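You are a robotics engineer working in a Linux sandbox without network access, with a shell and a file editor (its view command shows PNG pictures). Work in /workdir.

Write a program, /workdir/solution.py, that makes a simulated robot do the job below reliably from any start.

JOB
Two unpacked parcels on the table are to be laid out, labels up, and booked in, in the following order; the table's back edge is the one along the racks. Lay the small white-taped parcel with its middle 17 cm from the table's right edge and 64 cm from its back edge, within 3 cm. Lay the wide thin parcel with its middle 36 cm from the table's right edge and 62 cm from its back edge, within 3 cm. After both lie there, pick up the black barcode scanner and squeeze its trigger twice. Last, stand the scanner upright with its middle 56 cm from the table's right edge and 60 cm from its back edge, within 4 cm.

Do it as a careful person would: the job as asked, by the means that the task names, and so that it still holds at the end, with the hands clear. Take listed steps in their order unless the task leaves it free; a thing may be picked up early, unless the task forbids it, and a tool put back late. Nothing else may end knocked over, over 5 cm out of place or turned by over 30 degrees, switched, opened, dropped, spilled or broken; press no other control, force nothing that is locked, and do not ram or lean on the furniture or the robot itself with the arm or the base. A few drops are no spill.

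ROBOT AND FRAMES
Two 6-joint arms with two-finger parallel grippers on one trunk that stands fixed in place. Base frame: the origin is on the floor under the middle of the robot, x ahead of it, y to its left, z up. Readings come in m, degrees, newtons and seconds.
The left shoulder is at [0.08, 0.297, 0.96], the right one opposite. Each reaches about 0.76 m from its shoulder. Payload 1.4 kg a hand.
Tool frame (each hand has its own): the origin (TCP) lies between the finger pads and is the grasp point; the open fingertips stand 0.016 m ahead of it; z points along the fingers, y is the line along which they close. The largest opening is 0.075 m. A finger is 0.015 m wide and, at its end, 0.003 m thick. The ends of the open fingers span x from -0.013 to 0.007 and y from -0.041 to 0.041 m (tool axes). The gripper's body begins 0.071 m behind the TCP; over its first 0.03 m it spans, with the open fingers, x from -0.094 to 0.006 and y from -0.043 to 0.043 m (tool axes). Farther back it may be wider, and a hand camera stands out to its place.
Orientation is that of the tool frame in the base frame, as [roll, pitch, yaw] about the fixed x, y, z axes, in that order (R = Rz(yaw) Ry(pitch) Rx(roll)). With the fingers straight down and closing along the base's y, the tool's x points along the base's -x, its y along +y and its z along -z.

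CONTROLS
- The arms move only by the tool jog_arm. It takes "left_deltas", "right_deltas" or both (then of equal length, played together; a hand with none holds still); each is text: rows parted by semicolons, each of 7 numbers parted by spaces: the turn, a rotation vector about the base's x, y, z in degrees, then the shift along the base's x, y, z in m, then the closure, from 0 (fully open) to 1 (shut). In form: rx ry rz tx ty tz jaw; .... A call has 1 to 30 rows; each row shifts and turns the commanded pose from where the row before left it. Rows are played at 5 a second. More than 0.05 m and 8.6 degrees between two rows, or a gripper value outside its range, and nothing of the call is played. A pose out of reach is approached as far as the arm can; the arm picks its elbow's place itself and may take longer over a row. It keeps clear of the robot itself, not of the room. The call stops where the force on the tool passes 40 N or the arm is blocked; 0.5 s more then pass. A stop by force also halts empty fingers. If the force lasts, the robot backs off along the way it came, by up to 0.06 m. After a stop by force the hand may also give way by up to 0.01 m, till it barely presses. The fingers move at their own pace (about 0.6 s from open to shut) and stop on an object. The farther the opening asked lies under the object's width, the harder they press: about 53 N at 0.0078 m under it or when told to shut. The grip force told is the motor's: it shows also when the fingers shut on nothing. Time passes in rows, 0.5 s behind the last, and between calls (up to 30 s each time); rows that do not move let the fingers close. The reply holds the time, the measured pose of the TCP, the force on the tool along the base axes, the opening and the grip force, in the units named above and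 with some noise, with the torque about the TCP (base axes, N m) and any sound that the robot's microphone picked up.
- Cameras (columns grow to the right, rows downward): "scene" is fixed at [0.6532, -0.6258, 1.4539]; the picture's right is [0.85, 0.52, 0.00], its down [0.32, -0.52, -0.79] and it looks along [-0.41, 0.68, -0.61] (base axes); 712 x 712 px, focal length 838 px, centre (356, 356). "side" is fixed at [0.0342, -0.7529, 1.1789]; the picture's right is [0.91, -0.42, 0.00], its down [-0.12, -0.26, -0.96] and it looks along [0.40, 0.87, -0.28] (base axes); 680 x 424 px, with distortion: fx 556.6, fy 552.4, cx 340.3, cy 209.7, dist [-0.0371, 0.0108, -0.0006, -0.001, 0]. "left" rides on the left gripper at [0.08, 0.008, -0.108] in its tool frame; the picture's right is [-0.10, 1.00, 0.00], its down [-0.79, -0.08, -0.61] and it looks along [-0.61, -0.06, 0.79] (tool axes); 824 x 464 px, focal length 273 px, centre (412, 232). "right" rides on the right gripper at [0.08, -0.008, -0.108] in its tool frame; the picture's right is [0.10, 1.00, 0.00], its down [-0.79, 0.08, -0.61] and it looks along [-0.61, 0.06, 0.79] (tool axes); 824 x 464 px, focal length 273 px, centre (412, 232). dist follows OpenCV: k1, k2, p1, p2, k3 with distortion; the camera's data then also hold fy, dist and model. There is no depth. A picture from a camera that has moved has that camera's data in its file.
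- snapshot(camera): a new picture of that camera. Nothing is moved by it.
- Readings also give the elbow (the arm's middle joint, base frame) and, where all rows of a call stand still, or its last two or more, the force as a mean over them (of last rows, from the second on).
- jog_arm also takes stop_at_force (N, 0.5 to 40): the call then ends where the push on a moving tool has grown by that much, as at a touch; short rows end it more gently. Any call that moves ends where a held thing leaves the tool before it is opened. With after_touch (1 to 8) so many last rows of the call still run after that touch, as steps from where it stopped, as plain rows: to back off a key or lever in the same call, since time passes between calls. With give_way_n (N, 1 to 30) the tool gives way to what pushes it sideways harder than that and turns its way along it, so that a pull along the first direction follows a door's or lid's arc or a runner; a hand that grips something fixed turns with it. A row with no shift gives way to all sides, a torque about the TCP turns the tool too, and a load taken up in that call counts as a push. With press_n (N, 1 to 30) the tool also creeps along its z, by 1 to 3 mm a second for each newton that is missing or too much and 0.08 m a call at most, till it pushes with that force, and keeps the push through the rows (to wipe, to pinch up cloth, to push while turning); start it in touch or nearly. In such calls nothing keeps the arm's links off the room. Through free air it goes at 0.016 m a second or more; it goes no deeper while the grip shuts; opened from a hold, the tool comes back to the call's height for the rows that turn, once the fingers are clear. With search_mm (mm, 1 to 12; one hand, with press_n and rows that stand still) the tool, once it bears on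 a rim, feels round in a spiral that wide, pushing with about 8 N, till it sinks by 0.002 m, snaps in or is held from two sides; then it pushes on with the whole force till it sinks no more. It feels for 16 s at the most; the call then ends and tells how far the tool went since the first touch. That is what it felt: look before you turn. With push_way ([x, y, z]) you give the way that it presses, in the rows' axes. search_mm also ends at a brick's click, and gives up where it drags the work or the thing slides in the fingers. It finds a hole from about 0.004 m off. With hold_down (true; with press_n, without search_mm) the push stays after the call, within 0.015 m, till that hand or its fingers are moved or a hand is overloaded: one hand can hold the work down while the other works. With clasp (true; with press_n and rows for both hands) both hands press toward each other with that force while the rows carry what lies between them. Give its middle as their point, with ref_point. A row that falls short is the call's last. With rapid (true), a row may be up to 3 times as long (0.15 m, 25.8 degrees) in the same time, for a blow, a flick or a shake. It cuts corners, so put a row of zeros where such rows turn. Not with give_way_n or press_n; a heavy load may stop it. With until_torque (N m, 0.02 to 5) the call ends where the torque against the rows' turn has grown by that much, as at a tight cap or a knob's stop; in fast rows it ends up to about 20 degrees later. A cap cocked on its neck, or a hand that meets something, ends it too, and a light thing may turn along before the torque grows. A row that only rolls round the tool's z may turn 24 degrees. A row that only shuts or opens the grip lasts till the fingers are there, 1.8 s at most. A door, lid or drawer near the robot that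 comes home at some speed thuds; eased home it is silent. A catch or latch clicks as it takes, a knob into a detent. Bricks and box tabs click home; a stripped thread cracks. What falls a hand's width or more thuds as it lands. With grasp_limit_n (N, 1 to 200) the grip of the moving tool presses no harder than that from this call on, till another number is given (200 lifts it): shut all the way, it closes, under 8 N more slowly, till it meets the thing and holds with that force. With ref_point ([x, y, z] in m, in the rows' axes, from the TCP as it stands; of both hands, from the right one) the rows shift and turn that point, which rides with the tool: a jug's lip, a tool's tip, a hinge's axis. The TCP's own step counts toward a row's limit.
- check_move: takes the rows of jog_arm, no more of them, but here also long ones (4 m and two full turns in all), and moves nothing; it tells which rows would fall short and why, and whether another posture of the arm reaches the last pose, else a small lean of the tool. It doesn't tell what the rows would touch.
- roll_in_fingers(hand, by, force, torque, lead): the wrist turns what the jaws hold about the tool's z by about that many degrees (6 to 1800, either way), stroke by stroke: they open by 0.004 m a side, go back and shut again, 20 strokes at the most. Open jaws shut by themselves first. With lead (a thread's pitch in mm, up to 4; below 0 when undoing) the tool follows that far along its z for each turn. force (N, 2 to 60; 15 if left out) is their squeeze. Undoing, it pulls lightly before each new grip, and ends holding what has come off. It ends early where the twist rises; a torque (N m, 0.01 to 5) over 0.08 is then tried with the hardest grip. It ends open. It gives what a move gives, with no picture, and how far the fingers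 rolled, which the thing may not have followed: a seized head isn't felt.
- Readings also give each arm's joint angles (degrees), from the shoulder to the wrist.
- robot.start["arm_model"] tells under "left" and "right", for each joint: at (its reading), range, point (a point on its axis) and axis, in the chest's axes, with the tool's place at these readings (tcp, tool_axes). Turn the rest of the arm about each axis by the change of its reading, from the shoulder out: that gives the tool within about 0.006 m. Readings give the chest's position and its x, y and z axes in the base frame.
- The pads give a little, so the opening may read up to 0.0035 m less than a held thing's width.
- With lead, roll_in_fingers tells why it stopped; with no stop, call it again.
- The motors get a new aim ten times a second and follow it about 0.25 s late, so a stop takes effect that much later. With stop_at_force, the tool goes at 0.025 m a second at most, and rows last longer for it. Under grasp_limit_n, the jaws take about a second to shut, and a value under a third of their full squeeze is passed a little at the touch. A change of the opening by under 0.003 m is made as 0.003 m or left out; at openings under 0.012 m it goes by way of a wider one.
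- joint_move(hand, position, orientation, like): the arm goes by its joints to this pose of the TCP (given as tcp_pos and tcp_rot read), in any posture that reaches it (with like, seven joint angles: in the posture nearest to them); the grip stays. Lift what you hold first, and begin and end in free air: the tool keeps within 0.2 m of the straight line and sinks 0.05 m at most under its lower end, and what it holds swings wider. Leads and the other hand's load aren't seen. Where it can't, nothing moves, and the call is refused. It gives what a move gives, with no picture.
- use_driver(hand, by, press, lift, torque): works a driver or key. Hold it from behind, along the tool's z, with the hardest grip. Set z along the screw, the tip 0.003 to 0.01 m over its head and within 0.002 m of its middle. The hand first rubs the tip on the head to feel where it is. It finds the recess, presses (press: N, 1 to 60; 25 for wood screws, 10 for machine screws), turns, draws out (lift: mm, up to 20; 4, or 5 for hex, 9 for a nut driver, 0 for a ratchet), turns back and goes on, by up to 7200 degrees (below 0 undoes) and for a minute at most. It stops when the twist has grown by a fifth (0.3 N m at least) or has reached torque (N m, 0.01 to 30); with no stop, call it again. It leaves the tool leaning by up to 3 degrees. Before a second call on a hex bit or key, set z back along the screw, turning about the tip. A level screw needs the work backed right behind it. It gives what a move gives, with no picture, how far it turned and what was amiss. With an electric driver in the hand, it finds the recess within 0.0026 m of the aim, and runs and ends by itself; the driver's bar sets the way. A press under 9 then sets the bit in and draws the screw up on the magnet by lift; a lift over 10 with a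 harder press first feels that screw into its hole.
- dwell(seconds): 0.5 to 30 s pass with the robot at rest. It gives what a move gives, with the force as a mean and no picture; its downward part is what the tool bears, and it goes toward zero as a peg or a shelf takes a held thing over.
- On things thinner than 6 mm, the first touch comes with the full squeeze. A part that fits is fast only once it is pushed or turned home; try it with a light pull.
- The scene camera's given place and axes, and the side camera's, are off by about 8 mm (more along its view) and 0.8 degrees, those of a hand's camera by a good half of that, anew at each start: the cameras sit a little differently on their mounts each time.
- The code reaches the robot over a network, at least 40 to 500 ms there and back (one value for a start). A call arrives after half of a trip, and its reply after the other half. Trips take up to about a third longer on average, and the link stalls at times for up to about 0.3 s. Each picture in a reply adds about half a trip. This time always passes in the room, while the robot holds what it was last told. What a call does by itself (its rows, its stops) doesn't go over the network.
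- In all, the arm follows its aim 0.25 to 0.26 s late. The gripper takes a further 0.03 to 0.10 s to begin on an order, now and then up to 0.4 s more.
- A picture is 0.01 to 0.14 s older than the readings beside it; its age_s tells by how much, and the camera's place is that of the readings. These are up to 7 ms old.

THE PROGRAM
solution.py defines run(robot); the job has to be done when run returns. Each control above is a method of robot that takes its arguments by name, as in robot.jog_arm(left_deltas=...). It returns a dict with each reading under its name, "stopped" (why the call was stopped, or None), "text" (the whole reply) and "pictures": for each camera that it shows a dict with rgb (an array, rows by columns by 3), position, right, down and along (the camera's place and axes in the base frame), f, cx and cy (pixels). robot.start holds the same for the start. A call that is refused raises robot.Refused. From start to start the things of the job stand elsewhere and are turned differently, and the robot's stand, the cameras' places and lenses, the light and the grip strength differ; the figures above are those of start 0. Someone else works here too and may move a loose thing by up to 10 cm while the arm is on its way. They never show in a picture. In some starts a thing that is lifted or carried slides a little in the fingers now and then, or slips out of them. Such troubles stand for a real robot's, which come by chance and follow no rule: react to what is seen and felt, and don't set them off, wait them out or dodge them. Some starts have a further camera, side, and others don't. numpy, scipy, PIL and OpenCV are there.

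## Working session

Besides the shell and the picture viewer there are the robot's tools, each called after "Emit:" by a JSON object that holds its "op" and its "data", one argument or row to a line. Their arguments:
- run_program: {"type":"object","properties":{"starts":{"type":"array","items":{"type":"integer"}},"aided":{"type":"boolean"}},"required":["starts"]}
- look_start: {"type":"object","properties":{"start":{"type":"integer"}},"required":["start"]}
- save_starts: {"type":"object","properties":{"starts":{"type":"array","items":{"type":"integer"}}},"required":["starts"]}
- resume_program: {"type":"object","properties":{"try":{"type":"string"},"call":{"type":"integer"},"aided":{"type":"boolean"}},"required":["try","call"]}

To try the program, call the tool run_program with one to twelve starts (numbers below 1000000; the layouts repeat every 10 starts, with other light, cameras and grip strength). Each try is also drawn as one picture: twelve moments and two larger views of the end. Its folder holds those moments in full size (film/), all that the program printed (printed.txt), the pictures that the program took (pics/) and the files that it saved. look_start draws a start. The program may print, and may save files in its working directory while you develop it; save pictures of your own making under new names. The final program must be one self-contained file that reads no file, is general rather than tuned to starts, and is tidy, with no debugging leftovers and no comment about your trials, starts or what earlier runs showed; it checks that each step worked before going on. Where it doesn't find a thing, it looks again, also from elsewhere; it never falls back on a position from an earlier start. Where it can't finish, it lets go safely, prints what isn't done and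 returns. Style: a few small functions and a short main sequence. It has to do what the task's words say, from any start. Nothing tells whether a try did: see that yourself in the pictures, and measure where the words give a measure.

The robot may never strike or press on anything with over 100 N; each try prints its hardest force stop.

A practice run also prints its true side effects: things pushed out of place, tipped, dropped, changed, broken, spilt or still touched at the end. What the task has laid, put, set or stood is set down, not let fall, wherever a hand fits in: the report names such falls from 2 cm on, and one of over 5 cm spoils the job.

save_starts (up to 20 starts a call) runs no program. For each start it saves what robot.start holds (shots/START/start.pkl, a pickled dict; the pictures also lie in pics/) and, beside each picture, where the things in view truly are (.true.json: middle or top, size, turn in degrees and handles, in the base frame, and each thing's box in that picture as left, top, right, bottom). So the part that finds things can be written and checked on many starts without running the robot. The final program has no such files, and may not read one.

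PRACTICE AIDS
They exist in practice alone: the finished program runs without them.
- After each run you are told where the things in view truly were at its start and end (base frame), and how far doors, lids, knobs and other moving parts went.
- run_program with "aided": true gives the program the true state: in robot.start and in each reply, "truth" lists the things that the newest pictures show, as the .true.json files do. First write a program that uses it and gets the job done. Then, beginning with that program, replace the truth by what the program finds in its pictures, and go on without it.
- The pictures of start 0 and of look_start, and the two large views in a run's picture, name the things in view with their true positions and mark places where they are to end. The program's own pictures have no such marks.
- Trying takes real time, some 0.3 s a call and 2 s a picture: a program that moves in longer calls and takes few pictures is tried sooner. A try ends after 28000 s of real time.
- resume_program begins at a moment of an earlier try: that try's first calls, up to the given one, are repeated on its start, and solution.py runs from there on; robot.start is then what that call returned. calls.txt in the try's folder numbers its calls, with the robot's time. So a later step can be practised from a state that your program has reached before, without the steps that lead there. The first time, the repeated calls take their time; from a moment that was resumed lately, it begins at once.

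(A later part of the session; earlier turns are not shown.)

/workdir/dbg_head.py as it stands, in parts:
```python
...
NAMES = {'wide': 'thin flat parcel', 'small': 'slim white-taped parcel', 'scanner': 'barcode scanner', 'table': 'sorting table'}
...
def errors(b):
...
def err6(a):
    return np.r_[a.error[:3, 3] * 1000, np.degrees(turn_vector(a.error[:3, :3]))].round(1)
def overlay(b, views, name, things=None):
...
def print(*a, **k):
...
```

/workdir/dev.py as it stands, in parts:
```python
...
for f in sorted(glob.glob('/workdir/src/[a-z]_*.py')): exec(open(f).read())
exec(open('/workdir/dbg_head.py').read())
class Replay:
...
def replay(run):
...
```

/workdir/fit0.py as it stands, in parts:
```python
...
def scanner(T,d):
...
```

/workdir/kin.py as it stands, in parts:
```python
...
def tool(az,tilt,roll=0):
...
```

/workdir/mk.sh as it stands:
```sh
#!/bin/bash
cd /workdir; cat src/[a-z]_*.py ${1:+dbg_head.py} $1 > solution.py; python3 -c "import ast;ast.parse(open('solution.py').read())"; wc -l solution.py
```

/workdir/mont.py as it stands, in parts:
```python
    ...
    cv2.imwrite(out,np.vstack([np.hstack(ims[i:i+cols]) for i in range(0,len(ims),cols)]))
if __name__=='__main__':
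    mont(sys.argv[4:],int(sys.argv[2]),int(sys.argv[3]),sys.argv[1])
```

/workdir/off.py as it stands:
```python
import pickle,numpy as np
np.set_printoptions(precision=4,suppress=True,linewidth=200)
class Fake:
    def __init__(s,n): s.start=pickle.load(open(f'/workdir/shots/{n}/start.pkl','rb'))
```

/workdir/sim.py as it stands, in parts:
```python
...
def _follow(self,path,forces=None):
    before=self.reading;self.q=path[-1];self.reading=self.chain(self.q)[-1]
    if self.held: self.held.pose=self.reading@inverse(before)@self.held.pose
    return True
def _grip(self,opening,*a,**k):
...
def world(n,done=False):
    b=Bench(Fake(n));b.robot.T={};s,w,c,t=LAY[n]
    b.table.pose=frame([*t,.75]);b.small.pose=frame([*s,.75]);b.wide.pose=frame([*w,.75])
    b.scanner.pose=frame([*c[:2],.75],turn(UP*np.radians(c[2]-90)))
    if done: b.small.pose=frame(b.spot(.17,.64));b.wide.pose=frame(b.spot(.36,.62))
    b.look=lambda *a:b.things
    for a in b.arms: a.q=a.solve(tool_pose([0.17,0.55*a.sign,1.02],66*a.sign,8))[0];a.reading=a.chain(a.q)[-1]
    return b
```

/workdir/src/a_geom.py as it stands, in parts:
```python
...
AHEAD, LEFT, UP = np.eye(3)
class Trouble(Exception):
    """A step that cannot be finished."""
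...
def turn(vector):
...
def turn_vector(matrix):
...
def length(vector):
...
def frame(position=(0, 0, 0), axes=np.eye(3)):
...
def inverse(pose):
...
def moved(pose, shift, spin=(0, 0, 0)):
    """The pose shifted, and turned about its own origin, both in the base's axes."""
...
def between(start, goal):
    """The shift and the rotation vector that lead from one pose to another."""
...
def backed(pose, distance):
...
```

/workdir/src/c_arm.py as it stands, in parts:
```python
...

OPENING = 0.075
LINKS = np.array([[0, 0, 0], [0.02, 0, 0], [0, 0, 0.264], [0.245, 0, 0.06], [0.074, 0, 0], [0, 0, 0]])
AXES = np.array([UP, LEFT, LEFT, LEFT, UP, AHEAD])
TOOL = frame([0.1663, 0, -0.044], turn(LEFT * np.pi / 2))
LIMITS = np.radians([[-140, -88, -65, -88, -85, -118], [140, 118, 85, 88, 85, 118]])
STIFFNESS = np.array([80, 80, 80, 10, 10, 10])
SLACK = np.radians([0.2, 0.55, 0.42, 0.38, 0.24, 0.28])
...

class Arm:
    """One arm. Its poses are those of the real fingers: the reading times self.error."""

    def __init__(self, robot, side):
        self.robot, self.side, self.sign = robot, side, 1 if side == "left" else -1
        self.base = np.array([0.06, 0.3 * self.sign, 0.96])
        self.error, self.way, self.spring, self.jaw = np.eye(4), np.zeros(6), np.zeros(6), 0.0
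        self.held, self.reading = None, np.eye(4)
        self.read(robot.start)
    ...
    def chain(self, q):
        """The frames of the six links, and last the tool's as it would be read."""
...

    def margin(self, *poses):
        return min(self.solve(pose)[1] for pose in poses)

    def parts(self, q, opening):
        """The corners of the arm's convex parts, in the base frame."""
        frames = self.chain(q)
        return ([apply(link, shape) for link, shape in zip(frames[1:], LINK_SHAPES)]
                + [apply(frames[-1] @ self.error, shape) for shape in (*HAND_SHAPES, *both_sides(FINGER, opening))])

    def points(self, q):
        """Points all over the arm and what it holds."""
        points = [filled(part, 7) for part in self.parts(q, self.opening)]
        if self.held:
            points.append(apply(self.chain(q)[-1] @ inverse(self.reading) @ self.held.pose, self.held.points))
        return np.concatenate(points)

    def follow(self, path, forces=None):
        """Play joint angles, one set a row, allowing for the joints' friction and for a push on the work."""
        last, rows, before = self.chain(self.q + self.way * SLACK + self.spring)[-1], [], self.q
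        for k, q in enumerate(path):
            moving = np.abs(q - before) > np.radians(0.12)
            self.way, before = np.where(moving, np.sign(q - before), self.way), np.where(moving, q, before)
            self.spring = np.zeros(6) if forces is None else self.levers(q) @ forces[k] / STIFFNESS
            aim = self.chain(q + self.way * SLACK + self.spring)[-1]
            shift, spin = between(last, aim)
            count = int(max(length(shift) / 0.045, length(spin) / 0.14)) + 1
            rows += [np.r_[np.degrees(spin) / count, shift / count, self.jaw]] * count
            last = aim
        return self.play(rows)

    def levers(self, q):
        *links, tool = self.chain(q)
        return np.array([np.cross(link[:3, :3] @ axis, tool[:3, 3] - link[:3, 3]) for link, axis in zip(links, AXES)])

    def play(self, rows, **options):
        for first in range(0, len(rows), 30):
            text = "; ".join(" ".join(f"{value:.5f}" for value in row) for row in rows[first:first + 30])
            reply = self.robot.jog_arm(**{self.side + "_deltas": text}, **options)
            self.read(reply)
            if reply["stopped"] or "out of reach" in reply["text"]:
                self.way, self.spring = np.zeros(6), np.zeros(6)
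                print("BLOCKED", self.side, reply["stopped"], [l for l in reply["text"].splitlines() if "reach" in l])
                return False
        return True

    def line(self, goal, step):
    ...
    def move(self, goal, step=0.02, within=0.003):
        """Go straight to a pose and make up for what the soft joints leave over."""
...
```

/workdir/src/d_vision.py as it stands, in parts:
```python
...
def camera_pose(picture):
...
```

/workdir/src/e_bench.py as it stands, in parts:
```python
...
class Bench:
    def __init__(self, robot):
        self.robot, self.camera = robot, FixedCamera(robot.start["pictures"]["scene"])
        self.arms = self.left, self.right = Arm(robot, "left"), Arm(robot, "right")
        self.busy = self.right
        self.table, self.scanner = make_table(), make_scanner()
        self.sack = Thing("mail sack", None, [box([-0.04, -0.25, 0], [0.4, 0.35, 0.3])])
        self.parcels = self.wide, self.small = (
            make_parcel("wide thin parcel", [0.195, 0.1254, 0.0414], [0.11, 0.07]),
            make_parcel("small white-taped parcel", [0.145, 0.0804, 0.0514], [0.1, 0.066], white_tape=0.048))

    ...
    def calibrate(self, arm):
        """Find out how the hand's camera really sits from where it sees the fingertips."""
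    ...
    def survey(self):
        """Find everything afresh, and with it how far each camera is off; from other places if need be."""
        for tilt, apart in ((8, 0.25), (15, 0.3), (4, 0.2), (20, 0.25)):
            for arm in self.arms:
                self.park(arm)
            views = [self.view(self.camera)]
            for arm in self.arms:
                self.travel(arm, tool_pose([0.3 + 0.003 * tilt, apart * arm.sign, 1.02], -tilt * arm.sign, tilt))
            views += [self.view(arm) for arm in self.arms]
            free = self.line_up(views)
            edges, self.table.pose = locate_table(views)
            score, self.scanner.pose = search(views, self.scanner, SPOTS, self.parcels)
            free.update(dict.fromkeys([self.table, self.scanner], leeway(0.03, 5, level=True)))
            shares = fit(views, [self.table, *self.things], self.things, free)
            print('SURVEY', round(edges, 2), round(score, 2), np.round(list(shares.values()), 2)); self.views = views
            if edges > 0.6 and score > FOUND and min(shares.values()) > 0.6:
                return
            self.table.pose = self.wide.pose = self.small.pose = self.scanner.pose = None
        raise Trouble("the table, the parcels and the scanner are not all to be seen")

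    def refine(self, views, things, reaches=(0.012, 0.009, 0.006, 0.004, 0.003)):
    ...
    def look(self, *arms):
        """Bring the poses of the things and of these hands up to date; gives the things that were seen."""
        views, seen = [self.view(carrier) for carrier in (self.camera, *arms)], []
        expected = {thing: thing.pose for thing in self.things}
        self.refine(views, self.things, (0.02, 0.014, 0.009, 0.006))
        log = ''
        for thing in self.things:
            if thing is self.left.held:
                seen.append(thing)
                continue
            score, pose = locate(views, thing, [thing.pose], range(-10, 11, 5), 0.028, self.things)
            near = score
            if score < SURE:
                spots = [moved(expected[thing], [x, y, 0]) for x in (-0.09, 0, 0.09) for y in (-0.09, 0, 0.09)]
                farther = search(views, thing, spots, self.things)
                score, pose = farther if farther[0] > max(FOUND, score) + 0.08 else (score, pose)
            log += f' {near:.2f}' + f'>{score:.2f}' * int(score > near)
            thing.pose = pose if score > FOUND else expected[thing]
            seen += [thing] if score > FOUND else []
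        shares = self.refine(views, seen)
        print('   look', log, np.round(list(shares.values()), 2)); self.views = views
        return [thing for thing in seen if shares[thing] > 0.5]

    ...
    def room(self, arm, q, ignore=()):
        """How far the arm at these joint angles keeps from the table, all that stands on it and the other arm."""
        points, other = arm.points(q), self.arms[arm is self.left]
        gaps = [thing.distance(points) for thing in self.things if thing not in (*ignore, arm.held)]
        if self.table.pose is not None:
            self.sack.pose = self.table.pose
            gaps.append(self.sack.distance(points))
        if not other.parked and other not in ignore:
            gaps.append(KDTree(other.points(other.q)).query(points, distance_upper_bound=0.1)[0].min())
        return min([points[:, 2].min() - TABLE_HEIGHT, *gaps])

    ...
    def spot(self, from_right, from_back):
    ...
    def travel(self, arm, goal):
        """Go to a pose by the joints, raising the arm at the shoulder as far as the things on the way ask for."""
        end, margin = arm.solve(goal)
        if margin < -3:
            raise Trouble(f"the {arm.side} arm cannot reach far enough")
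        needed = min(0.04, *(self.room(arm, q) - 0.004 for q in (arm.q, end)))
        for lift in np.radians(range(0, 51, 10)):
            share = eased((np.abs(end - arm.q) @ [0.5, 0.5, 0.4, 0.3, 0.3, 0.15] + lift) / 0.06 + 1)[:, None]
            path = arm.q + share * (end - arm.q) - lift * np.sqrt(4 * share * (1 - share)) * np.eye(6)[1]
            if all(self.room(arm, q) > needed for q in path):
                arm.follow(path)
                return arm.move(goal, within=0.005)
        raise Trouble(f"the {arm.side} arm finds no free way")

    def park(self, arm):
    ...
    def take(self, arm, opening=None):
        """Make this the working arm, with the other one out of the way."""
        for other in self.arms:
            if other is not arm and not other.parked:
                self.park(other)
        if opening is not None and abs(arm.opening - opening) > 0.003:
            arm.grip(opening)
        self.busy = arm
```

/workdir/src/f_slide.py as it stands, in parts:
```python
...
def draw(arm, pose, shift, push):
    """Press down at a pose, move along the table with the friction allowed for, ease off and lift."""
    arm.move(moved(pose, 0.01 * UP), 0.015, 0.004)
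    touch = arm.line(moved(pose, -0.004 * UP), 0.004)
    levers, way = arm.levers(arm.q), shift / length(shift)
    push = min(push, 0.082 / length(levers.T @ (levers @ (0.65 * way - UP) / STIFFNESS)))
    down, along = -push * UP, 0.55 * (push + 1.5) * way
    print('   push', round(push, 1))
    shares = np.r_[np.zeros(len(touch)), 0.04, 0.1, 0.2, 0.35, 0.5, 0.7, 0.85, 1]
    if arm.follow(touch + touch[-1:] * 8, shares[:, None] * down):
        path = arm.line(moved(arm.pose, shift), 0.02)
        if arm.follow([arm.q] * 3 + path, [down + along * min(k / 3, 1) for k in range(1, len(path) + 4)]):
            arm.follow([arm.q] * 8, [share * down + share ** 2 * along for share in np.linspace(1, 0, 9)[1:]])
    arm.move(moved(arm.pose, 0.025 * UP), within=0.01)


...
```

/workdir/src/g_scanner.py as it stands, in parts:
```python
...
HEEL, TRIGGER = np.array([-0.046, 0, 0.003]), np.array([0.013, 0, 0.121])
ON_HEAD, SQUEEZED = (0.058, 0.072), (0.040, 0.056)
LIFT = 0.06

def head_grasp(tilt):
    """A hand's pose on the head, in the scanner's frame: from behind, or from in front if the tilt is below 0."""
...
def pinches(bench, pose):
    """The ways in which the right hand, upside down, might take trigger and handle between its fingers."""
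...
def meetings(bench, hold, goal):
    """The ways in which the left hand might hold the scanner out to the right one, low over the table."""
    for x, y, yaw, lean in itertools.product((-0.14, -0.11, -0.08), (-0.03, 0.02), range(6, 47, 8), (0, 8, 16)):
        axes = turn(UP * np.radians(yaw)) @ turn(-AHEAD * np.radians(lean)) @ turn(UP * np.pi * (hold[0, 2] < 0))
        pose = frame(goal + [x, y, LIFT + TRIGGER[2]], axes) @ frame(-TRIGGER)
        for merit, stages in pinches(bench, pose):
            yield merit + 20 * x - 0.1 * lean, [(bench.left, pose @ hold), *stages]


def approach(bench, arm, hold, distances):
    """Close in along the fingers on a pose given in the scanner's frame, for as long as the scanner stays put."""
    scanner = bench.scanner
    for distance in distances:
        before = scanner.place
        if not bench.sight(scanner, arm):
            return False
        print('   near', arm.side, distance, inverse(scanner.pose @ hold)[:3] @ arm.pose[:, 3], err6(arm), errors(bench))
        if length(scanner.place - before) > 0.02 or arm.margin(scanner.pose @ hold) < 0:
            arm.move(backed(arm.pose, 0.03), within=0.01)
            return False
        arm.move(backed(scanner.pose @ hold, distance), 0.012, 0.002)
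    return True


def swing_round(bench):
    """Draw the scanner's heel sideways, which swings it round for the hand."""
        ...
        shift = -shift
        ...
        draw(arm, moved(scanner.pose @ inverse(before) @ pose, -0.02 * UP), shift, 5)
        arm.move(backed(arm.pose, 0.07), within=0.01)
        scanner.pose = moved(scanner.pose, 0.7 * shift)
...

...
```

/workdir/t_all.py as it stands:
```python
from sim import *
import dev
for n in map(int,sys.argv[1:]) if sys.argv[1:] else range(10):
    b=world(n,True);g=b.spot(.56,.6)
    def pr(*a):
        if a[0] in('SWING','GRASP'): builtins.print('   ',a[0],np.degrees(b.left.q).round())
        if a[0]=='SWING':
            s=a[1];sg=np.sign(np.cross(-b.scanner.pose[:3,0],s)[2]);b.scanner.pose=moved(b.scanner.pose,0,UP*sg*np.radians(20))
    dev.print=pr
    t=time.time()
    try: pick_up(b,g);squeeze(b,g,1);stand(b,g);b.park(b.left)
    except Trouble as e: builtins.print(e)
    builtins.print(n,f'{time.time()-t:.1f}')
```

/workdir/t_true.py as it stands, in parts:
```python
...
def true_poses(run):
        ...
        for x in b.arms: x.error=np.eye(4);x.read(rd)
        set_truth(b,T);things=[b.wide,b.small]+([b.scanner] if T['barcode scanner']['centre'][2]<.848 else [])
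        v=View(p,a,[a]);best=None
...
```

```bash
cd /workdir && python3 - <<'E'
p='src/c_arm.py';s=open(p).read()
a=s.index('class Arm:');b=s.index('    def margin(self')
s=s[:a]+'''def chain(base, q):
    """The frames of the six links, and last the tool's."""
    frames = [frame(base)]
    for link, axis, angle in zip(LINKS, AXES, q):
        frames.append(frames[-1] @ frame(link, turn(axis * angle)))
    return frames[1:] + [frames[-1] @ TOOL]


def joint_angles(base, pose):
    """The joint angles for a tool pose, and by how much the elbow could still stretch (m)."""
    wrist = pose @ inverse(TOOL)
    x, y, z = wrist[:3, 3] - base
    swing = np.arctan2(y, x)
    m = turn(-UP * swing) @ wrist[:3, :3]
    pitch = np.arctan2(-m[2, 0], m[0, 0])
    out, up = np.hypot(x, y) - LINKS[1, 0] - LINKS[4, 0] * np.cos(pitch), z + LINKS[4, 0] * np.sin(pitch)
    upper, fore = length(LINKS[2]), length(LINKS[3])
    bend = np.arccos(np.clip((out ** 2 + up ** 2 - upper ** 2 - fore ** 2) / (2 * upper * fore), -1, 1))
    shoulder = np.arctan2(out, up) - np.arctan2(fore * np.sin(bend), upper + fore * np.cos(bend))
    elbow = bend - np.arctan2(LINKS[3, 0], LINKS[3, 2])
    q = [swing, shoulder, elbow, pitch - shoulder - elbow, np.arcsin(np.clip(m[1, 0], -1, 1)), np.arctan2(-m[1, 2], m[1, 1])]
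    return np.array(q), upper + fore - np.hypot(out, up)


class Arm:
    """One arm. Joint angles are those that the motors read; poses are those of the real fingers.

    The two differ by the flaws (offsets of the six joints and of the base), which are learnt from
    the pictures, and by a small remaining error in the tool's frame.
    """

    def __init__(self, robot, side):
        self.robot, self.side, self.sign = robot, side, 1 if side == "left" else -1
        self.base = np.array([0.06, 0.3 * self.sign, 0.96])
        self.flaws, self.doubt = np.zeros(9), np.diag([0.044] * 6 + [0.01] * 3) ** 2
        self.way, self.spring, self.jaw = np.zeros(6), np.zeros(6), 0.0
        self.held, self.model, self.error = None, np.eye(4), np.eye(4)
        self.read(robot.start)
        self.mount = inverse(self.pose) @ camera_pose(robot.start["pictures"][side])

    def read(self, reply):
        axes = Rotation.from_euler("xyz", reply[self.side + "_tcp_rot"], degrees=True).as_matrix()
        self.q, _ = joint_angles(self.base, frame(reply[self.side + "_tcp_pos"], axes))
        self.opening = reply[self.side + "_opening"]
        self.update(self.links(self.q)[-1], self.error)

    def update(self, model, error):
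        if self.held:
            self.held.pose = model @ error @ inverse(self.pose) @ self.held.pose
        self.model, self.error = model, error

    @property
    def pose(self):
        return self.model @ self.error

    @pose.setter
    def pose(self, pose):
        self.update(self.model, inverse(self.model) @ pose)

    @property
    def parked(self):
        return self.q[0] * self.sign > np.radians(55) and self.q[1] < np.radians(10)

    def links(self, q):
        return chain(self.base + self.flaws[6:], q + self.flaws[:6])

    def slopes(self, q):
        """How the tool shifts and turns with each joint."""
        *links, tool = self.links(q)
        axes = np.array([link[:3, :3] @ axis for link, axis in zip(links, AXES)])
        return np.c_[np.cross(axes, tool[:3, 3] - np.array(links)[:, :3, 3]), axes].T

    def learn(self):
        """Put the likely share of the hand's present error down to the flaws (a Kalman step)."""
        slopes, doubt = np.c_[self.slopes(self.q), np.eye(6, 3)], self.doubt + np.diag([0.0035] * 6 + [0] * 3) ** 2
        gain = doubt @ slopes.T @ inverse(slopes @ doubt @ slopes.T + np.diag([0.003] * 3 + [0.012] * 3) ** 2)
        self.flaws += gain @ np.concatenate(between(self.model, self.pose))
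        self.doubt, model = doubt - gain @ slopes @ doubt, self.links(self.q)[-1]
        self.update(model, inverse(model) @ self.pose)

    def solve(self, pose):
        """Joint angles for a pose, and the degrees they keep from their limits (below 0: out of reach)."""
        q, stretch = joint_angles(self.base + self.flaws[6:], pose @ inverse(self.error))
        q -= self.flaws[:6]
        return q, np.degrees(min(7 * (stretch - 0.002), (q - LIMITS[0]).min(), (LIMITS[1] - q).min()))

'''+s[b:]
s=s.replace('''        frames = self.chain(q)
''','''        frames = self.links(q)
''')
s=s.replace('''self.chain(q)[-1] @ inverse(self.reading) @ self.held.pose''','''self.links(q)[-1] @ inverse(self.model) @ self.held.pose''')
s=s.replace('''self.chain(self.q + self.way * SLACK + self.spring)[-1]''','''chain(self.base, self.q + self.way * SLACK + self.spring)[-1]''')
s=s.replace('''self.chain(q + self.way * SLACK + self.spring)[-1]''','''chain(self.base, q + self.way * SLACK + self.spring)[-1]''')
s=s.replace('''self.levers(q) @ forces[k] / STIFFNESS''','''forces[k] @ self.slopes(q)[:3] / STIFFNESS''')
a=s.index('    def levers(self');b=s.index('    def play(')
s=s[:a]+s[b:]
open(p,'w').write(s)

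p='src/f_slide.py';s=open(p).read()
s=s.replace('''    levers, way = arm.levers(arm.q), shift / length(shift)
    push = min(push, 0.082 / length(levers.T @ (levers @ (0.65 * way - UP) / STIFFNESS)))''','''    slopes, way = arm.slopes(arm.q)[:3], shift / length(shift)
    push = min(push, 0.082 / length(slopes @ ((0.65 * way - UP) @ slopes / STIFFNESS)))''')
open(p,'w').write(s)

p='src/e_bench.py';s=open(p).read()
s=s.replace('''min(shares.values()) > 0.6:
                return
''','''min(shares.values()) > 0.6:
                for arm in self.arms:
                    arm.learn()
                return
''')
s=s.replace('''        print('   look', log,''','''        for arm in arms:
            arm.learn()
        print('   look', log,''')
open(p,'w').write(s)

p='dbg_head.py';s=open(p).read()
s=s.replace('''    return np.r_[a.error[:3, 3] * 1000, np.degrees(turn_vector(a.error[:3, :3]))].round(1)''','''    return f"{np.degrees(a.flaws[:6]).round(1)}{(a.flaws[6:] * 1000).round().astype(int)} e{length(a.error[:3, 3]) * 1000:.0f}/{np.degrees(length(turn_vector(a.error[:3, :3]))):.1f}"''')
open(p,'w').write(s)
p='sim.py';s=open(p).read()
s=s.replace('''    before=self.reading;self.q=path[-1];self.reading=self.chain(self.q)[-1]
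    if self.held: self.held.pose=self.reading@inverse(before)@self.held.pose
    return True''','''    self.q=path[-1];self.update(self.links(self.q)[-1],self.error);return True''')
s=s.replace('''a.reading=a.chain(a.q)[-1]''','''a.update(a.links(a.q)[-1],a.error)''')
open(p,'w').write(s)
E
grep -n "reading\|\.chain\|levers" src/*.py; python3 - <<'E'
import pickle,cv2,numpy as np
L=pickle.load(open('/workdir/runs/017_start5/log.pkl','rb'))
ims=[l[2]['rgb'][:,:,::-1] for l in L if l[0] in (115,131,137,141)]
cv2.imwrite('/workdir/view/a.png',np.vstack([np.hstack(ims[:2]),np.hstack(ims[2:])]))
E
```

```text
(no output)
```

View /workdir/view/a.png

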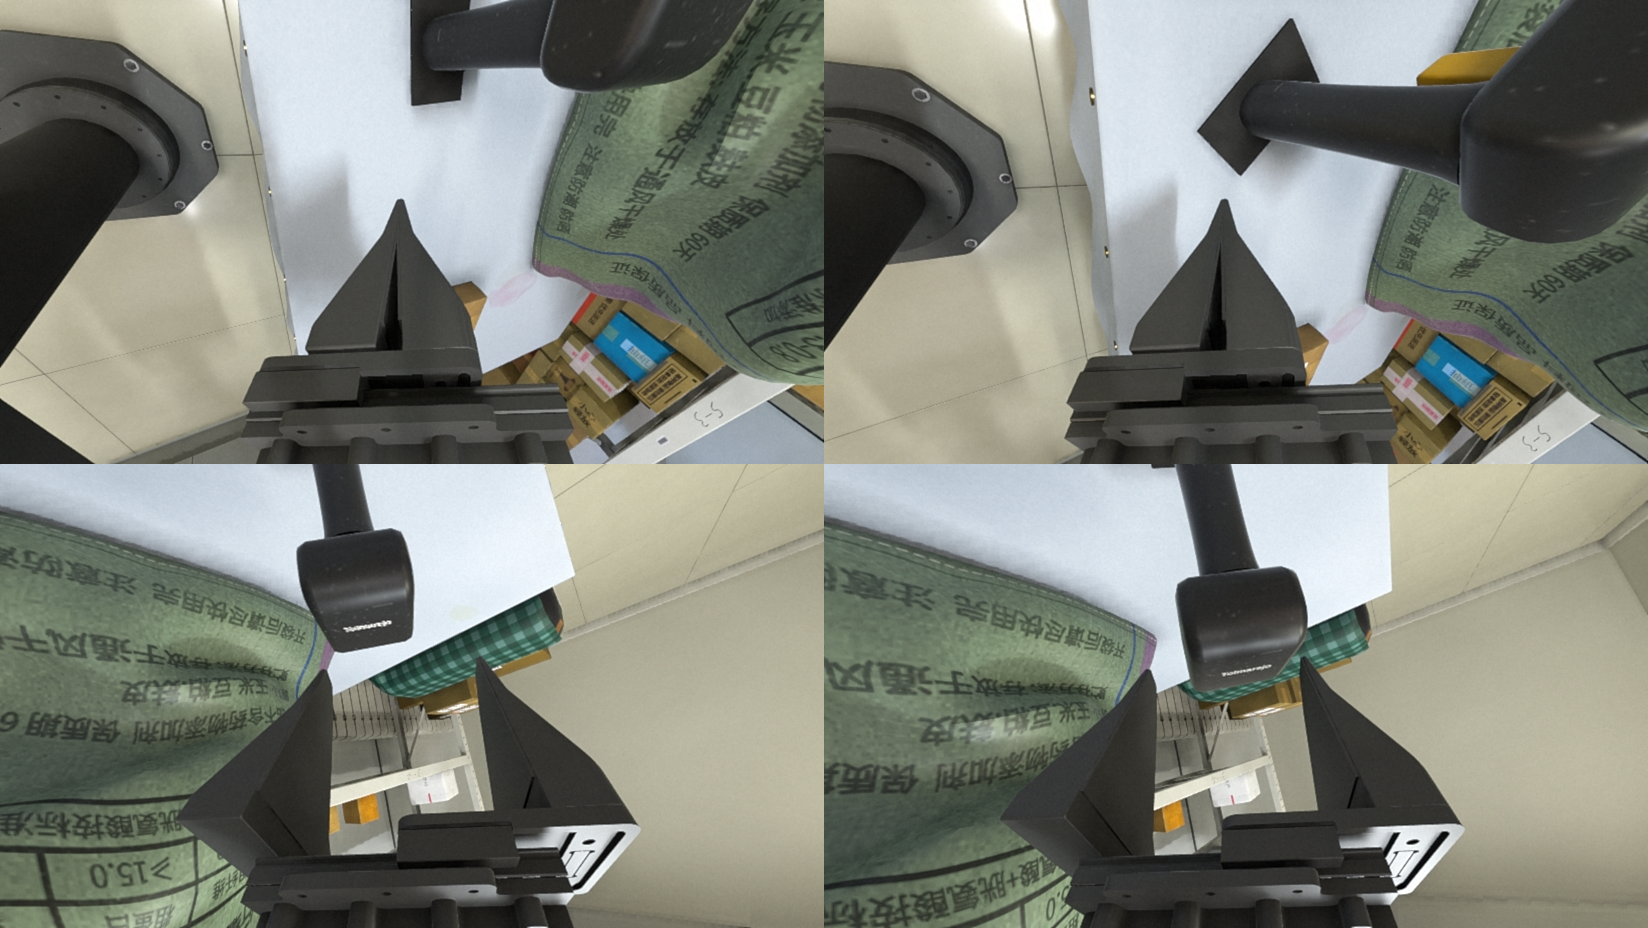

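```bash
cd /workdir && cat > t_rep.py <<'E'
from dev import *
import dev
def rep(run,show=()):
    b=replay(run);r=b.robot
    dev.print=lambda *a:setattr(dev,'LAST',a)
    for a in b.arms: b.calibrate(a)
    b.survey();builtins.print(run,errors(b))
    while r.k<len(r.log):
        j=r.k+1;arms=[]
        while j<len(r.log) and r.log[j][1]!='scene': arms.append(b.left if r.log[j][1]=='left' else b.right);j+=1
        n=r.log[j-1][0];T=r.log[j-1][4];rd=r.log[j-1][3]
        if 0.06<rd['left_opening']<0.07 and not b.left.held:
            b.left.read(rd);b.scanner.pose=moved(b.scanner.pose,UP*.06);b.left.held=b.scanner
        if rd['left_opening']>.07 and b.left.held: b.left.held=None;b.scanner.pose=frame([*T['barcode scanner']['centre'][:2],.75],turn(UP*np.radians(T['barcode scanner']['yaw']-90)))
        for k in('wide','small','scanner'):
            th=getattr(b,k);d=np.array(T[NAMES[k]]['centre'])-np.array(r.T[NAMES[k]]['centre'])
            if th is not b.left.held: th.pose=moved(th.pose,d*[.9,.9,0])
        seen=b.look(*arms)
        builtins.print(n,[a.side[0] for a in arms],*dev.LAST[1:],*[err6(a) for a in arms],errors(b).split('|')[2])
        if n in show: overlay(b,b.views,f'view/o{n}.png')
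if __name__=='__main__':
  for run in sys.argv[1:]: rep(run,range(200))
E
(python3 t_rep.py 017_start9 > /tmp/b.txt; python3 t_rep.py 017_start5  > /tmp/a.txt ); cut -c1-170 /tmp/a.txt /tmp/b.txt
```

```text
017_start5 wide [-3  6] 0.4 | small [-1  4] 0.9 | scanner [-6  5] -0.1 | table [-5 11] 0.7
27 ['r']  0.73 0.60 0.62 [0.82 0.94 0.91 0.9 ] [-0.3  0.4  0.3 -0.5  1.2  1.4][-1 -1  0] e1/0.2  scanner [-7  4] -0.2 
35 ['r']  0.69 0.53 0.39 [0.68 0.92 0.88 0.87] [-0.1  0.4  0.4 -0.3  1.2  1.7][ 0 -2  0] e0/0.4  scanner [-6  6] -0.1 
39 ['r']  0.72 0.61 0.59 [0.63 0.93 0.88 0.93] [ 0.1  0.4  0.2 -0.1  1.3  1.8][ 1 -3 -1] e2/0.3  scanner [-7  5] -0.1 
48 ['r']  0.65 0.64 0.43 [0.62 0.89 0.9  0.84] [0.  0.3 0.2 0.1 1.3 2. ][ 2 -3 -1] e1/0.5  scanner [-7  7] -0.2 
56 ['l']  0.75 0.67 0.26 [0.56 0.95 0.89] [ 1.5  1.5  0.1  3.5 -1.  -0.6][6 3 3] e2/0.5  scanner [-7  7] -0.2 
66 ['l']  0.73 0.64 0.00 [0.49 0.96 0.81] [ 1.8  1.5  0.3  3.6 -1.  -0.3][7 1 3] e1/0.3  scanner [-7  7] -0.2 
70 ['l']  0.74 0.66 0.04 [0.54 0.95 0.85] [ 1.8  1.6  0.1  3.8 -1.  -0.3][7 1 3] e1/0.1  scanner [-7  7] -0.2 
80 ['l']  0.72 0.59 0.00 [0.6  0.95 0.8 ] [ 1.8  1.6  0.1  3.8 -1.  -0.3][7 1 3] e0/0.0  scanner [-7  7] -0.2 
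84 ['l']  0.73 0.58 0.00 [0.63 0.95 0.8 ] [ 1.6  1.6  0.1  3.8 -1.  -0.3][7 1 3] e1/0.2  scanner [-7  7] -0.2 
94 ['l']  0.73 0.59 0.00 [0.61 0.95 0.79] [ 1.6  1.6  0.2  3.8 -1.  -0.3][7 2 3] e1/0.1  scanner [-7  7] -0.2 
98 ['l']  0.71 0.57 0.00 [0.61 0.95 0.79] [ 1.7  1.6  0.1  3.8 -1.  -0.3][7 2 3] e0/0.1  scanner [-7  7] -0.2 
110 ['l']  0.72 0.61 0.00 [0.63 0.94 0.79] [ 1.8  1.6  0.2  3.8 -1.  -0.2][7 2 3] e1/0.2  scanner [-7  7] -0.2 
115 ['l']  0.69 0.58 0.62 [0.54 0.93 0.9  0.93] [ 1.8  1.9 -0.3  4.  -1.2 -0.2][6 2 3] e2/0.5  scanner [-7  5] -0.1 
118 ['l']  0.69 0.58 0.65 [0.64 0.93 0.9  0.93] [ 1.7  1.8 -0.4  3.9 -1.3 -0.2][6 2 3] e2/0.3  scanner [-7  5] 0.1 
121 ['l']  0.69 0.58 0.50 [0.65 0.93 0.9  0.9 ] [ 1.6  1.7 -0.8  4.4 -1.3 -0.2][6 2 2] e3/0.8  scanner [-7  4] 0.2 
131 ['l']  0.69 0.58 0.54 [0.59 0.93 0.9  0.92] [ 1.7  1.6 -0.8  4.5 -1.3 -0.3][7 3 1] e3/0.2  scanner [-6  4] 0.9 
137 ['l']  0.69 0.58 0.71 [0.75 0.93 0.9  0.95] [ 1.3  1.4 -0.6  4.5 -1.1 -0.4][8 3 1] e3/0.6  scanner [-6  4] 0.7 
141 ['l']  0.69 0.58 0.62 [0.7  0.93 0.9  0.85] [ 0.9  1.1 -0.5  4.5 -1.  -0.5][9 3 0] e3/0.3  scanner [-6  4] 0.6 
017_start9 wide [ 3 -3] -0.7 | small [ 1 -4] -0.6 | scanner [ 7 -4] -1.1 | table [ 5 -5] -0.6
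28 ['r']  0.73 0.72 0.50 [0.4  0.92 0.91 0.72] [-1.5  0.   0.8 -1.3  1.3  4. ][-4 -4  1] e2/0.4  scanner [ 7 -5] -1.3 
36 ['r']  0.55 0.64 0.00 [0.45 0.87 0.9 ] [-1.6 -0.1  1.  -1.6  1.5  3.9][-4 -4  1] e1/0.4  scanner [ 7 -5] -1.3 
40 ['r']  0.66 0.57 0.46 [0.73 0.92 0.92 0.86] [-1.4 -0.3  1.2 -1.6  1.5  4. ][-4 -3  2] e2/0.2  scanner [ 4 -6] -1.3 
48 ['r']  0.70 0.49 0.12 [0.65 0.86 0.87] [-1.3 -0.4  1.2 -1.5  1.5  4.1][-3 -4  1] e1/0.1  scanner [ 4 -6] -1.3 
52 ['r']  0.75 0.42 0.49 [0.76 0.93 0.8  0.71] [-1.3 -0.   1.2 -1.6  1.2  4.1][-4 -4  2] e2/0.7  scanner [ 7 -5] -1.5 
61 ['r']  0.75 0.41 0.48 [0.88 0.95 0.78 0.89] [-1.2 -0.1  1.3 -1.7  1.2  4.2][-4 -4  2] e2/0.3  scanner [ 6 -5] 0.0 
65 ['r']  0.73 0.40 0.58 [0.92 0.95 0.82 0.83] [-1.1 -0.1  1.2 -1.7  1.1  4.2][-4 -4  2] e1/0.3  scanner [ 7 -6] -1.7 
74 ['r']  0.74 0.48 0.56 [0.92 0.95 0.86 0.85] [-1.2 -0.1  1.3 -1.7  1.1  4.2][-4 -4  2] e1/0.2  scanner [ 6 -5] -1.1 
82 ['l']  0.68 0.42 0.53 [0.78 0.92 0.8  0.82] [-1.2 -0.3  1.4  1.   0.1  0.2][13  1  2] e2/0.3  scanner [ 7 -5] -0.9 
85 ['l']  0.68 0.42 0.60 [0.84 0.92 0.8  0.78] [-1.2 -0.4  1.3  1.1  0.1  0.1][13  1  1] e0/0.2  scanner [ 7 -5] -1.0 
88 ['l']  0.68 0.42 0.59 [0.82 0.92 0.8  0.81] [-1.1 -0.4  1.1  1.3  0.2  0.1][13  1  0] e1/0.2  scanner [ 7 -5] -0.9 
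97 ['l']  0.68 0.42 0.61 [0.8  0.92 0.8  0.8 ] [-1.1 -0.5  1.2  1.4  0.1  0.2][14  0  0] e2/0.0  scanner [ 6 -5] -0.1 
103 ['l']  0.73 0.66 0.55 [0.78 0.95 0.77 0.83] [-1.  -0.6  1.3  1.4  0.2  0.2][14  1  0] e1/0.2  scanner [ 6 -5] 0.1 
106 ['l']  0.73 0.64 0.61 [0.77 0.95 0.77 0.86] [-0.9 -0.6  1.3  1.4  0.3  0.3][14  1  0] e1/0.2  scanner [ 6 -5] 0.4 
112 ['l']  0.74 0.64 [0.83 0.95 0.73 0.83] [-0.6 -0.6  1.3  1.4  0.3  0.5][15  1  0] e3/0.2  scanner [ 7 -1] -0.0 
118 ['l']  0.70 0.41 [0.85 0.93 0.8  0.92] [-0.8 -0.3  1.2  1.5  0.2  0.7][14  0  0] e2/0.6  scanner [ 4 -1] -0.1 
```

```bash
cd /workdir && cat > t_g5.py <<'E'
from sim import *
for n in (0,4,2,5):
  b=world(n,True);L,R=b.arms;g=b.spot(.56,.6);b.scanner.pose=None;hold=head_grasp(38)
  for lean in (0,8,16,24):
    out=[]
    for pitch in (-20,-10,0,10,20):
      res=[]
      for x,y,yaw in itertools.product((-.14,-.11,-.08),(-.05,-.03,0.0),range(-2,56,8)):
        axes=turn(UP*np.radians(yaw))@turn(-AHEAD*np.radians(lean))@turn(LEFT*np.radians(pitch))
        pose=frame(g+[x,y,LIFT+TRIGGER[2]],axes)@frame(-TRIGGER)
        _,st=list(pinches(b,pose))[1]
        res.append((min(L.margin(pose@hold),*(a.margin(p) for a,p in st)),x,y,yaw,st[0][1]))
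      m,x,y,yaw,P=max(res,key=lambda r:r[0]);out.append(f'{pitch}: m{m:.0f} {x},{y},{yaw}')
    print(n,lean,' | '.join(out))
E
python3 t_g5.py
```

```text
0 0 -20: m2 -0.08,-0.05,30 | -10: m-5 -0.11,-0.05,30 | 0: m-9 -0.11,-0.05,30 | 10: m-13 -0.11,-0.05,30 | 20: m-23 -0.08,-0.03,30
0 8 -20: m12 -0.11,-0.05,30 | -10: m11 -0.11,-0.05,30 | 0: m5 -0.11,-0.05,30 | 10: m-0 -0.11,-0.05,30 | 20: m-6 -0.11,-0.05,30
0 16 -20: m20 -0.14,-0.05,30 | -10: m13 -0.14,-0.05,30 | 0: m9 -0.11,-0.05,30 | 10: m4 -0.11,-0.05,30 | 20: m-3 -0.11,-0.05,30
0 24 -20: m21 -0.14,-0.05,30 | -10: m17 -0.14,-0.05,30 | 0: m9 -0.14,-0.05,30 | 10: m5 -0.11,-0.05,30 | 20: m-2 -0.11,-0.05,30
4 0 -20: m5 -0.14,-0.05,30 | -10: m5 -0.14,-0.05,30 | 0: m-0 -0.14,-0.05,30 | 10: m-8 -0.14,-0.05,30 | 20: m-12 -0.14,-0.03,30
4 8 -20: m13 -0.14,-0.05,30 | -10: m13 -0.14,-0.05,30 | 0: m12 -0.14,-0.05,30 | 10: m6 -0.14,-0.05,30 | 20: m-0 -0.14,-0.05,30
4 16 -20: m21 -0.08,-0.05,22 | -10: m20 -0.14,-0.05,30 | 0: m15 -0.14,-0.05,30 | 10: m10 -0.14,-0.05,30 | 20: m4 -0.14,-0.05,30
4 24 -20: m25 -0.14,-0.03,30 | -10: m22 -0.14,-0.03,30 | 0: m16 -0.14,-0.05,30 | 10: m10 -0.14,-0.05,30 | 20: m3 -0.14,-0.05,30
2 0 -20: m1 -0.14,-0.05,22 | -10: m-3 -0.14,-0.05,22 | 0: m-6 -0.14,-0.05,22 | 10: m-15 -0.11,-0.03,22 | 20: m-22 -0.14,-0.03,22
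2 8 -20: m11 -0.14,-0.03,22 | -10: m8 -0.14,-0.03,22 | 0: m5 -0.14,-0.05,22 | 10: m-2 -0.14,-0.05,22 | 20: m-9 -0.14,-0.03,22
2 16 -20: m13 -0.11,-0.05,14 | -10: m7 -0.14,-0.05,22 | 0: m5 -0.14,-0.05,22 | 10: m2 -0.14,-0.03,22 | 20: m-5 -0.14,-0.03,22
2 24 -20: m16 -0.14,-0.05,14 | -10: m11 -0.11,-0.05,14 | 0: m3 -0.11,-0.05,14 | 10: m-1 -0.14,-0.05,22 | 20: m-8 -0.14,-0.05,22
5 0 -20: m3 -0.14,-0.03,22 | -10: m-3 -0.14,0.0,22 | 0: m-6 -0.14,0.0,22 | 10: m-16 -0.11,-0.05,14 | 20: m-20 -0.11,-0.05,14
5 8 -20: m12 -0.11,-0.05,14 | -10: m8 -0.11,-0.05,14 | 0: m5 -0.14,0.0,22 | 10: m-2 -0.14,0.0,22 | 20: m-9 -0.11,-0.05,14
5 16 -20: m20 -0.14,-0.05,14 | -10: m16 -0.11,-0.05,14 | 0: m9 -0.11,-0.05,14 | 10: m2 -0.11,-0.05,14 | 20: m-5 -0.11,-0.05,14
5 24 -20: m24 -0.14,-0.05,14 | -10: m17 -0.14,-0.05,14 | 0: m11 -0.11,-0.05,14 | 10: m4 -0.11,-0.05,14 | 20: m-4 -0.11,-0.05,14
```

```bash
cd /workdir && python3 - <<'E'
p='src/c_arm.py';s=open(p).read()
s=s.replace('''        self.held, self.model, self.error = None, np.eye(4), np.eye(4)''','''        self.held, self.other, self.model, self.error = None, None, np.eye(4), np.eye(4)''')
s=s.replace('''            self.read(reply)
            if reply["stopped"] or "out of reach" in reply["text"]:
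                self.way, self.spring = np.zeros(6), np.zeros(6)
                print("BLOCKED", self.side, reply["stopped"], [l for l in reply["text"].splitlines() if "reach" in l])
                return False
        return True
''','''            stopped = reply["stopped"] or "out of reach" in reply["text"]
            if stopped:
                self.way, self.spring = np.zeros(6), np.zeros(6)
                print("BLOCKED", self.side, reply["stopped"], [l for l in reply["text"].splitlines() if "reach" in l])
            for arm in (self, self.other):
                arm.read(reply)
            if stopped:
                return False
        return True
''')
s=s.replace('''        self.update(self.links(self.q)[-1], self.error)

    def update''','''        self.update(self.links(self.q)[-1], self.error)
        if self.held and self.opening < ON_HEAD[0]:
            self.held = None
            raise Trouble("the scanner has slipped out of the fingers")

    def update''')
s=s.replace('''OPENING = 0.075
''','''OPENING, ON_HEAD, SQUEEZED = 0.075, (0.058, 0.072), (0.045, 0.057)
''')
open(p,'w').write(s)

p='src/e_bench.py';s=open(p).read()
s=s.replace('''        self.busy = self.right
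''','''        self.left.other, self.right.other, self.busy = self.right, self.left, self.right
''')
s=s.replace('''arm.points(q), self.arms[arm is self.left]''','''arm.points(q), arm.other''')
s=s.replace('''        for other in self.arms:
            if other is not arm and not other.parked:
                self.park(other)
''','''        if not arm.other.parked:
            self.park(arm.other)
''')
s=s.replace('''        for lift in np.radians(range(0, 51, 10)):
''','''        for lift, fold in itertools.product(np.radians(range(0, 51, 10)), (0, 0.6, 1)):
''')
s=s.replace('''* np.eye(6)[1]''','''* [0, 1, -fold, 0, 0, 0]''')
s=s.replace('''            if all(self.room(arm, q) > needed for q in path):''','''            if (path > LIMITS[0]).all() and (path < LIMITS[1]).all() and all(self.room(arm, q) > needed for q in path):''')
s=s.replace('''raising the arm at the shoulder as far as''','''raising or folding the arm as far as''')
s=s.replace('''        if margin < -3:
            raise Trouble(f"the {arm.side} arm cannot reach far enough")
        needed''','''        if margin < 0:
            raise Trouble(f"the {arm.side} arm cannot reach far enough")
        needed''')
open(p,'w').write(s)

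p='src/g_scanner.py';s=open(p).read()
s=s.replace('''ON_HEAD, SQUEEZED = (0.058, 0.072), (0.040, 0.056)
''','')
a=s.index('    for x, y, yaw, lean in');b=s.index('def approach')
s=s[:a]+'''    for x, y, yaw, lean, pitch in itertools.product((-0.14, -0.11, -0.08), (-0.04, -0.01), range(6, 39, 8), (8, 16), (0, 10, 20)):
        axes = Rotation.from_euler("zyxz", [180 * (hold[0, 2] < 0), -pitch, -lean, yaw], degrees=True).as_matrix()
        pose = frame(goal + [x, y, LIFT + TRIGGER[2]], axes) @ frame(-TRIGGER)
        for merit, stages in pinches(bench, pose):
            yield merit + 20 * x - 0.1 * np.hypot(lean, pitch), [(bench.left, pose @ hold), *stages]


'''+s[b:]
s=s.replace('''        axes = Rotation.from_euler("zyxz", [180 * (hold[0, 2] < 0), -pitch, -lean, yaw], degrees=True).as_matrix()
''','''        axes = Rotation.from_euler("yxz", [-pitch, -lean, yaw], degrees=True).as_matrix() @ turn(UP * np.pi * (hold[0, 2] < 0))
''')
s=s.replace('''arm.move(backed(arm.pose, 0.07), within=0.01)''','''arm.move(backed(arm.pose, 0.11), within=0.01)''')
open(p,'w').write(s)
E
python3 t_all.py 0 5 6 9; ./mk.sh x5.py
```

```text
    GRASP [ -7.   1.  33.  20.  11. -15.]
0 1.1
    SWING [-13.  38.  19.   7.  14.  64.]
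    GRASP [ -5.  27.  -4.  62.  38. -83.]
5 1.2
    SWING [ 25.  29.  35.  -4.  -4. -83.]
    GRASP [ 17.  17.  12.  45. -35.  62.]
6 2.0
    SWING [ 38.  30.  32.   1. -15. -62.]
    GRASP [ 27.  15.  13.  53. -37.  76.]
9 2.0
1016 solution.py
```

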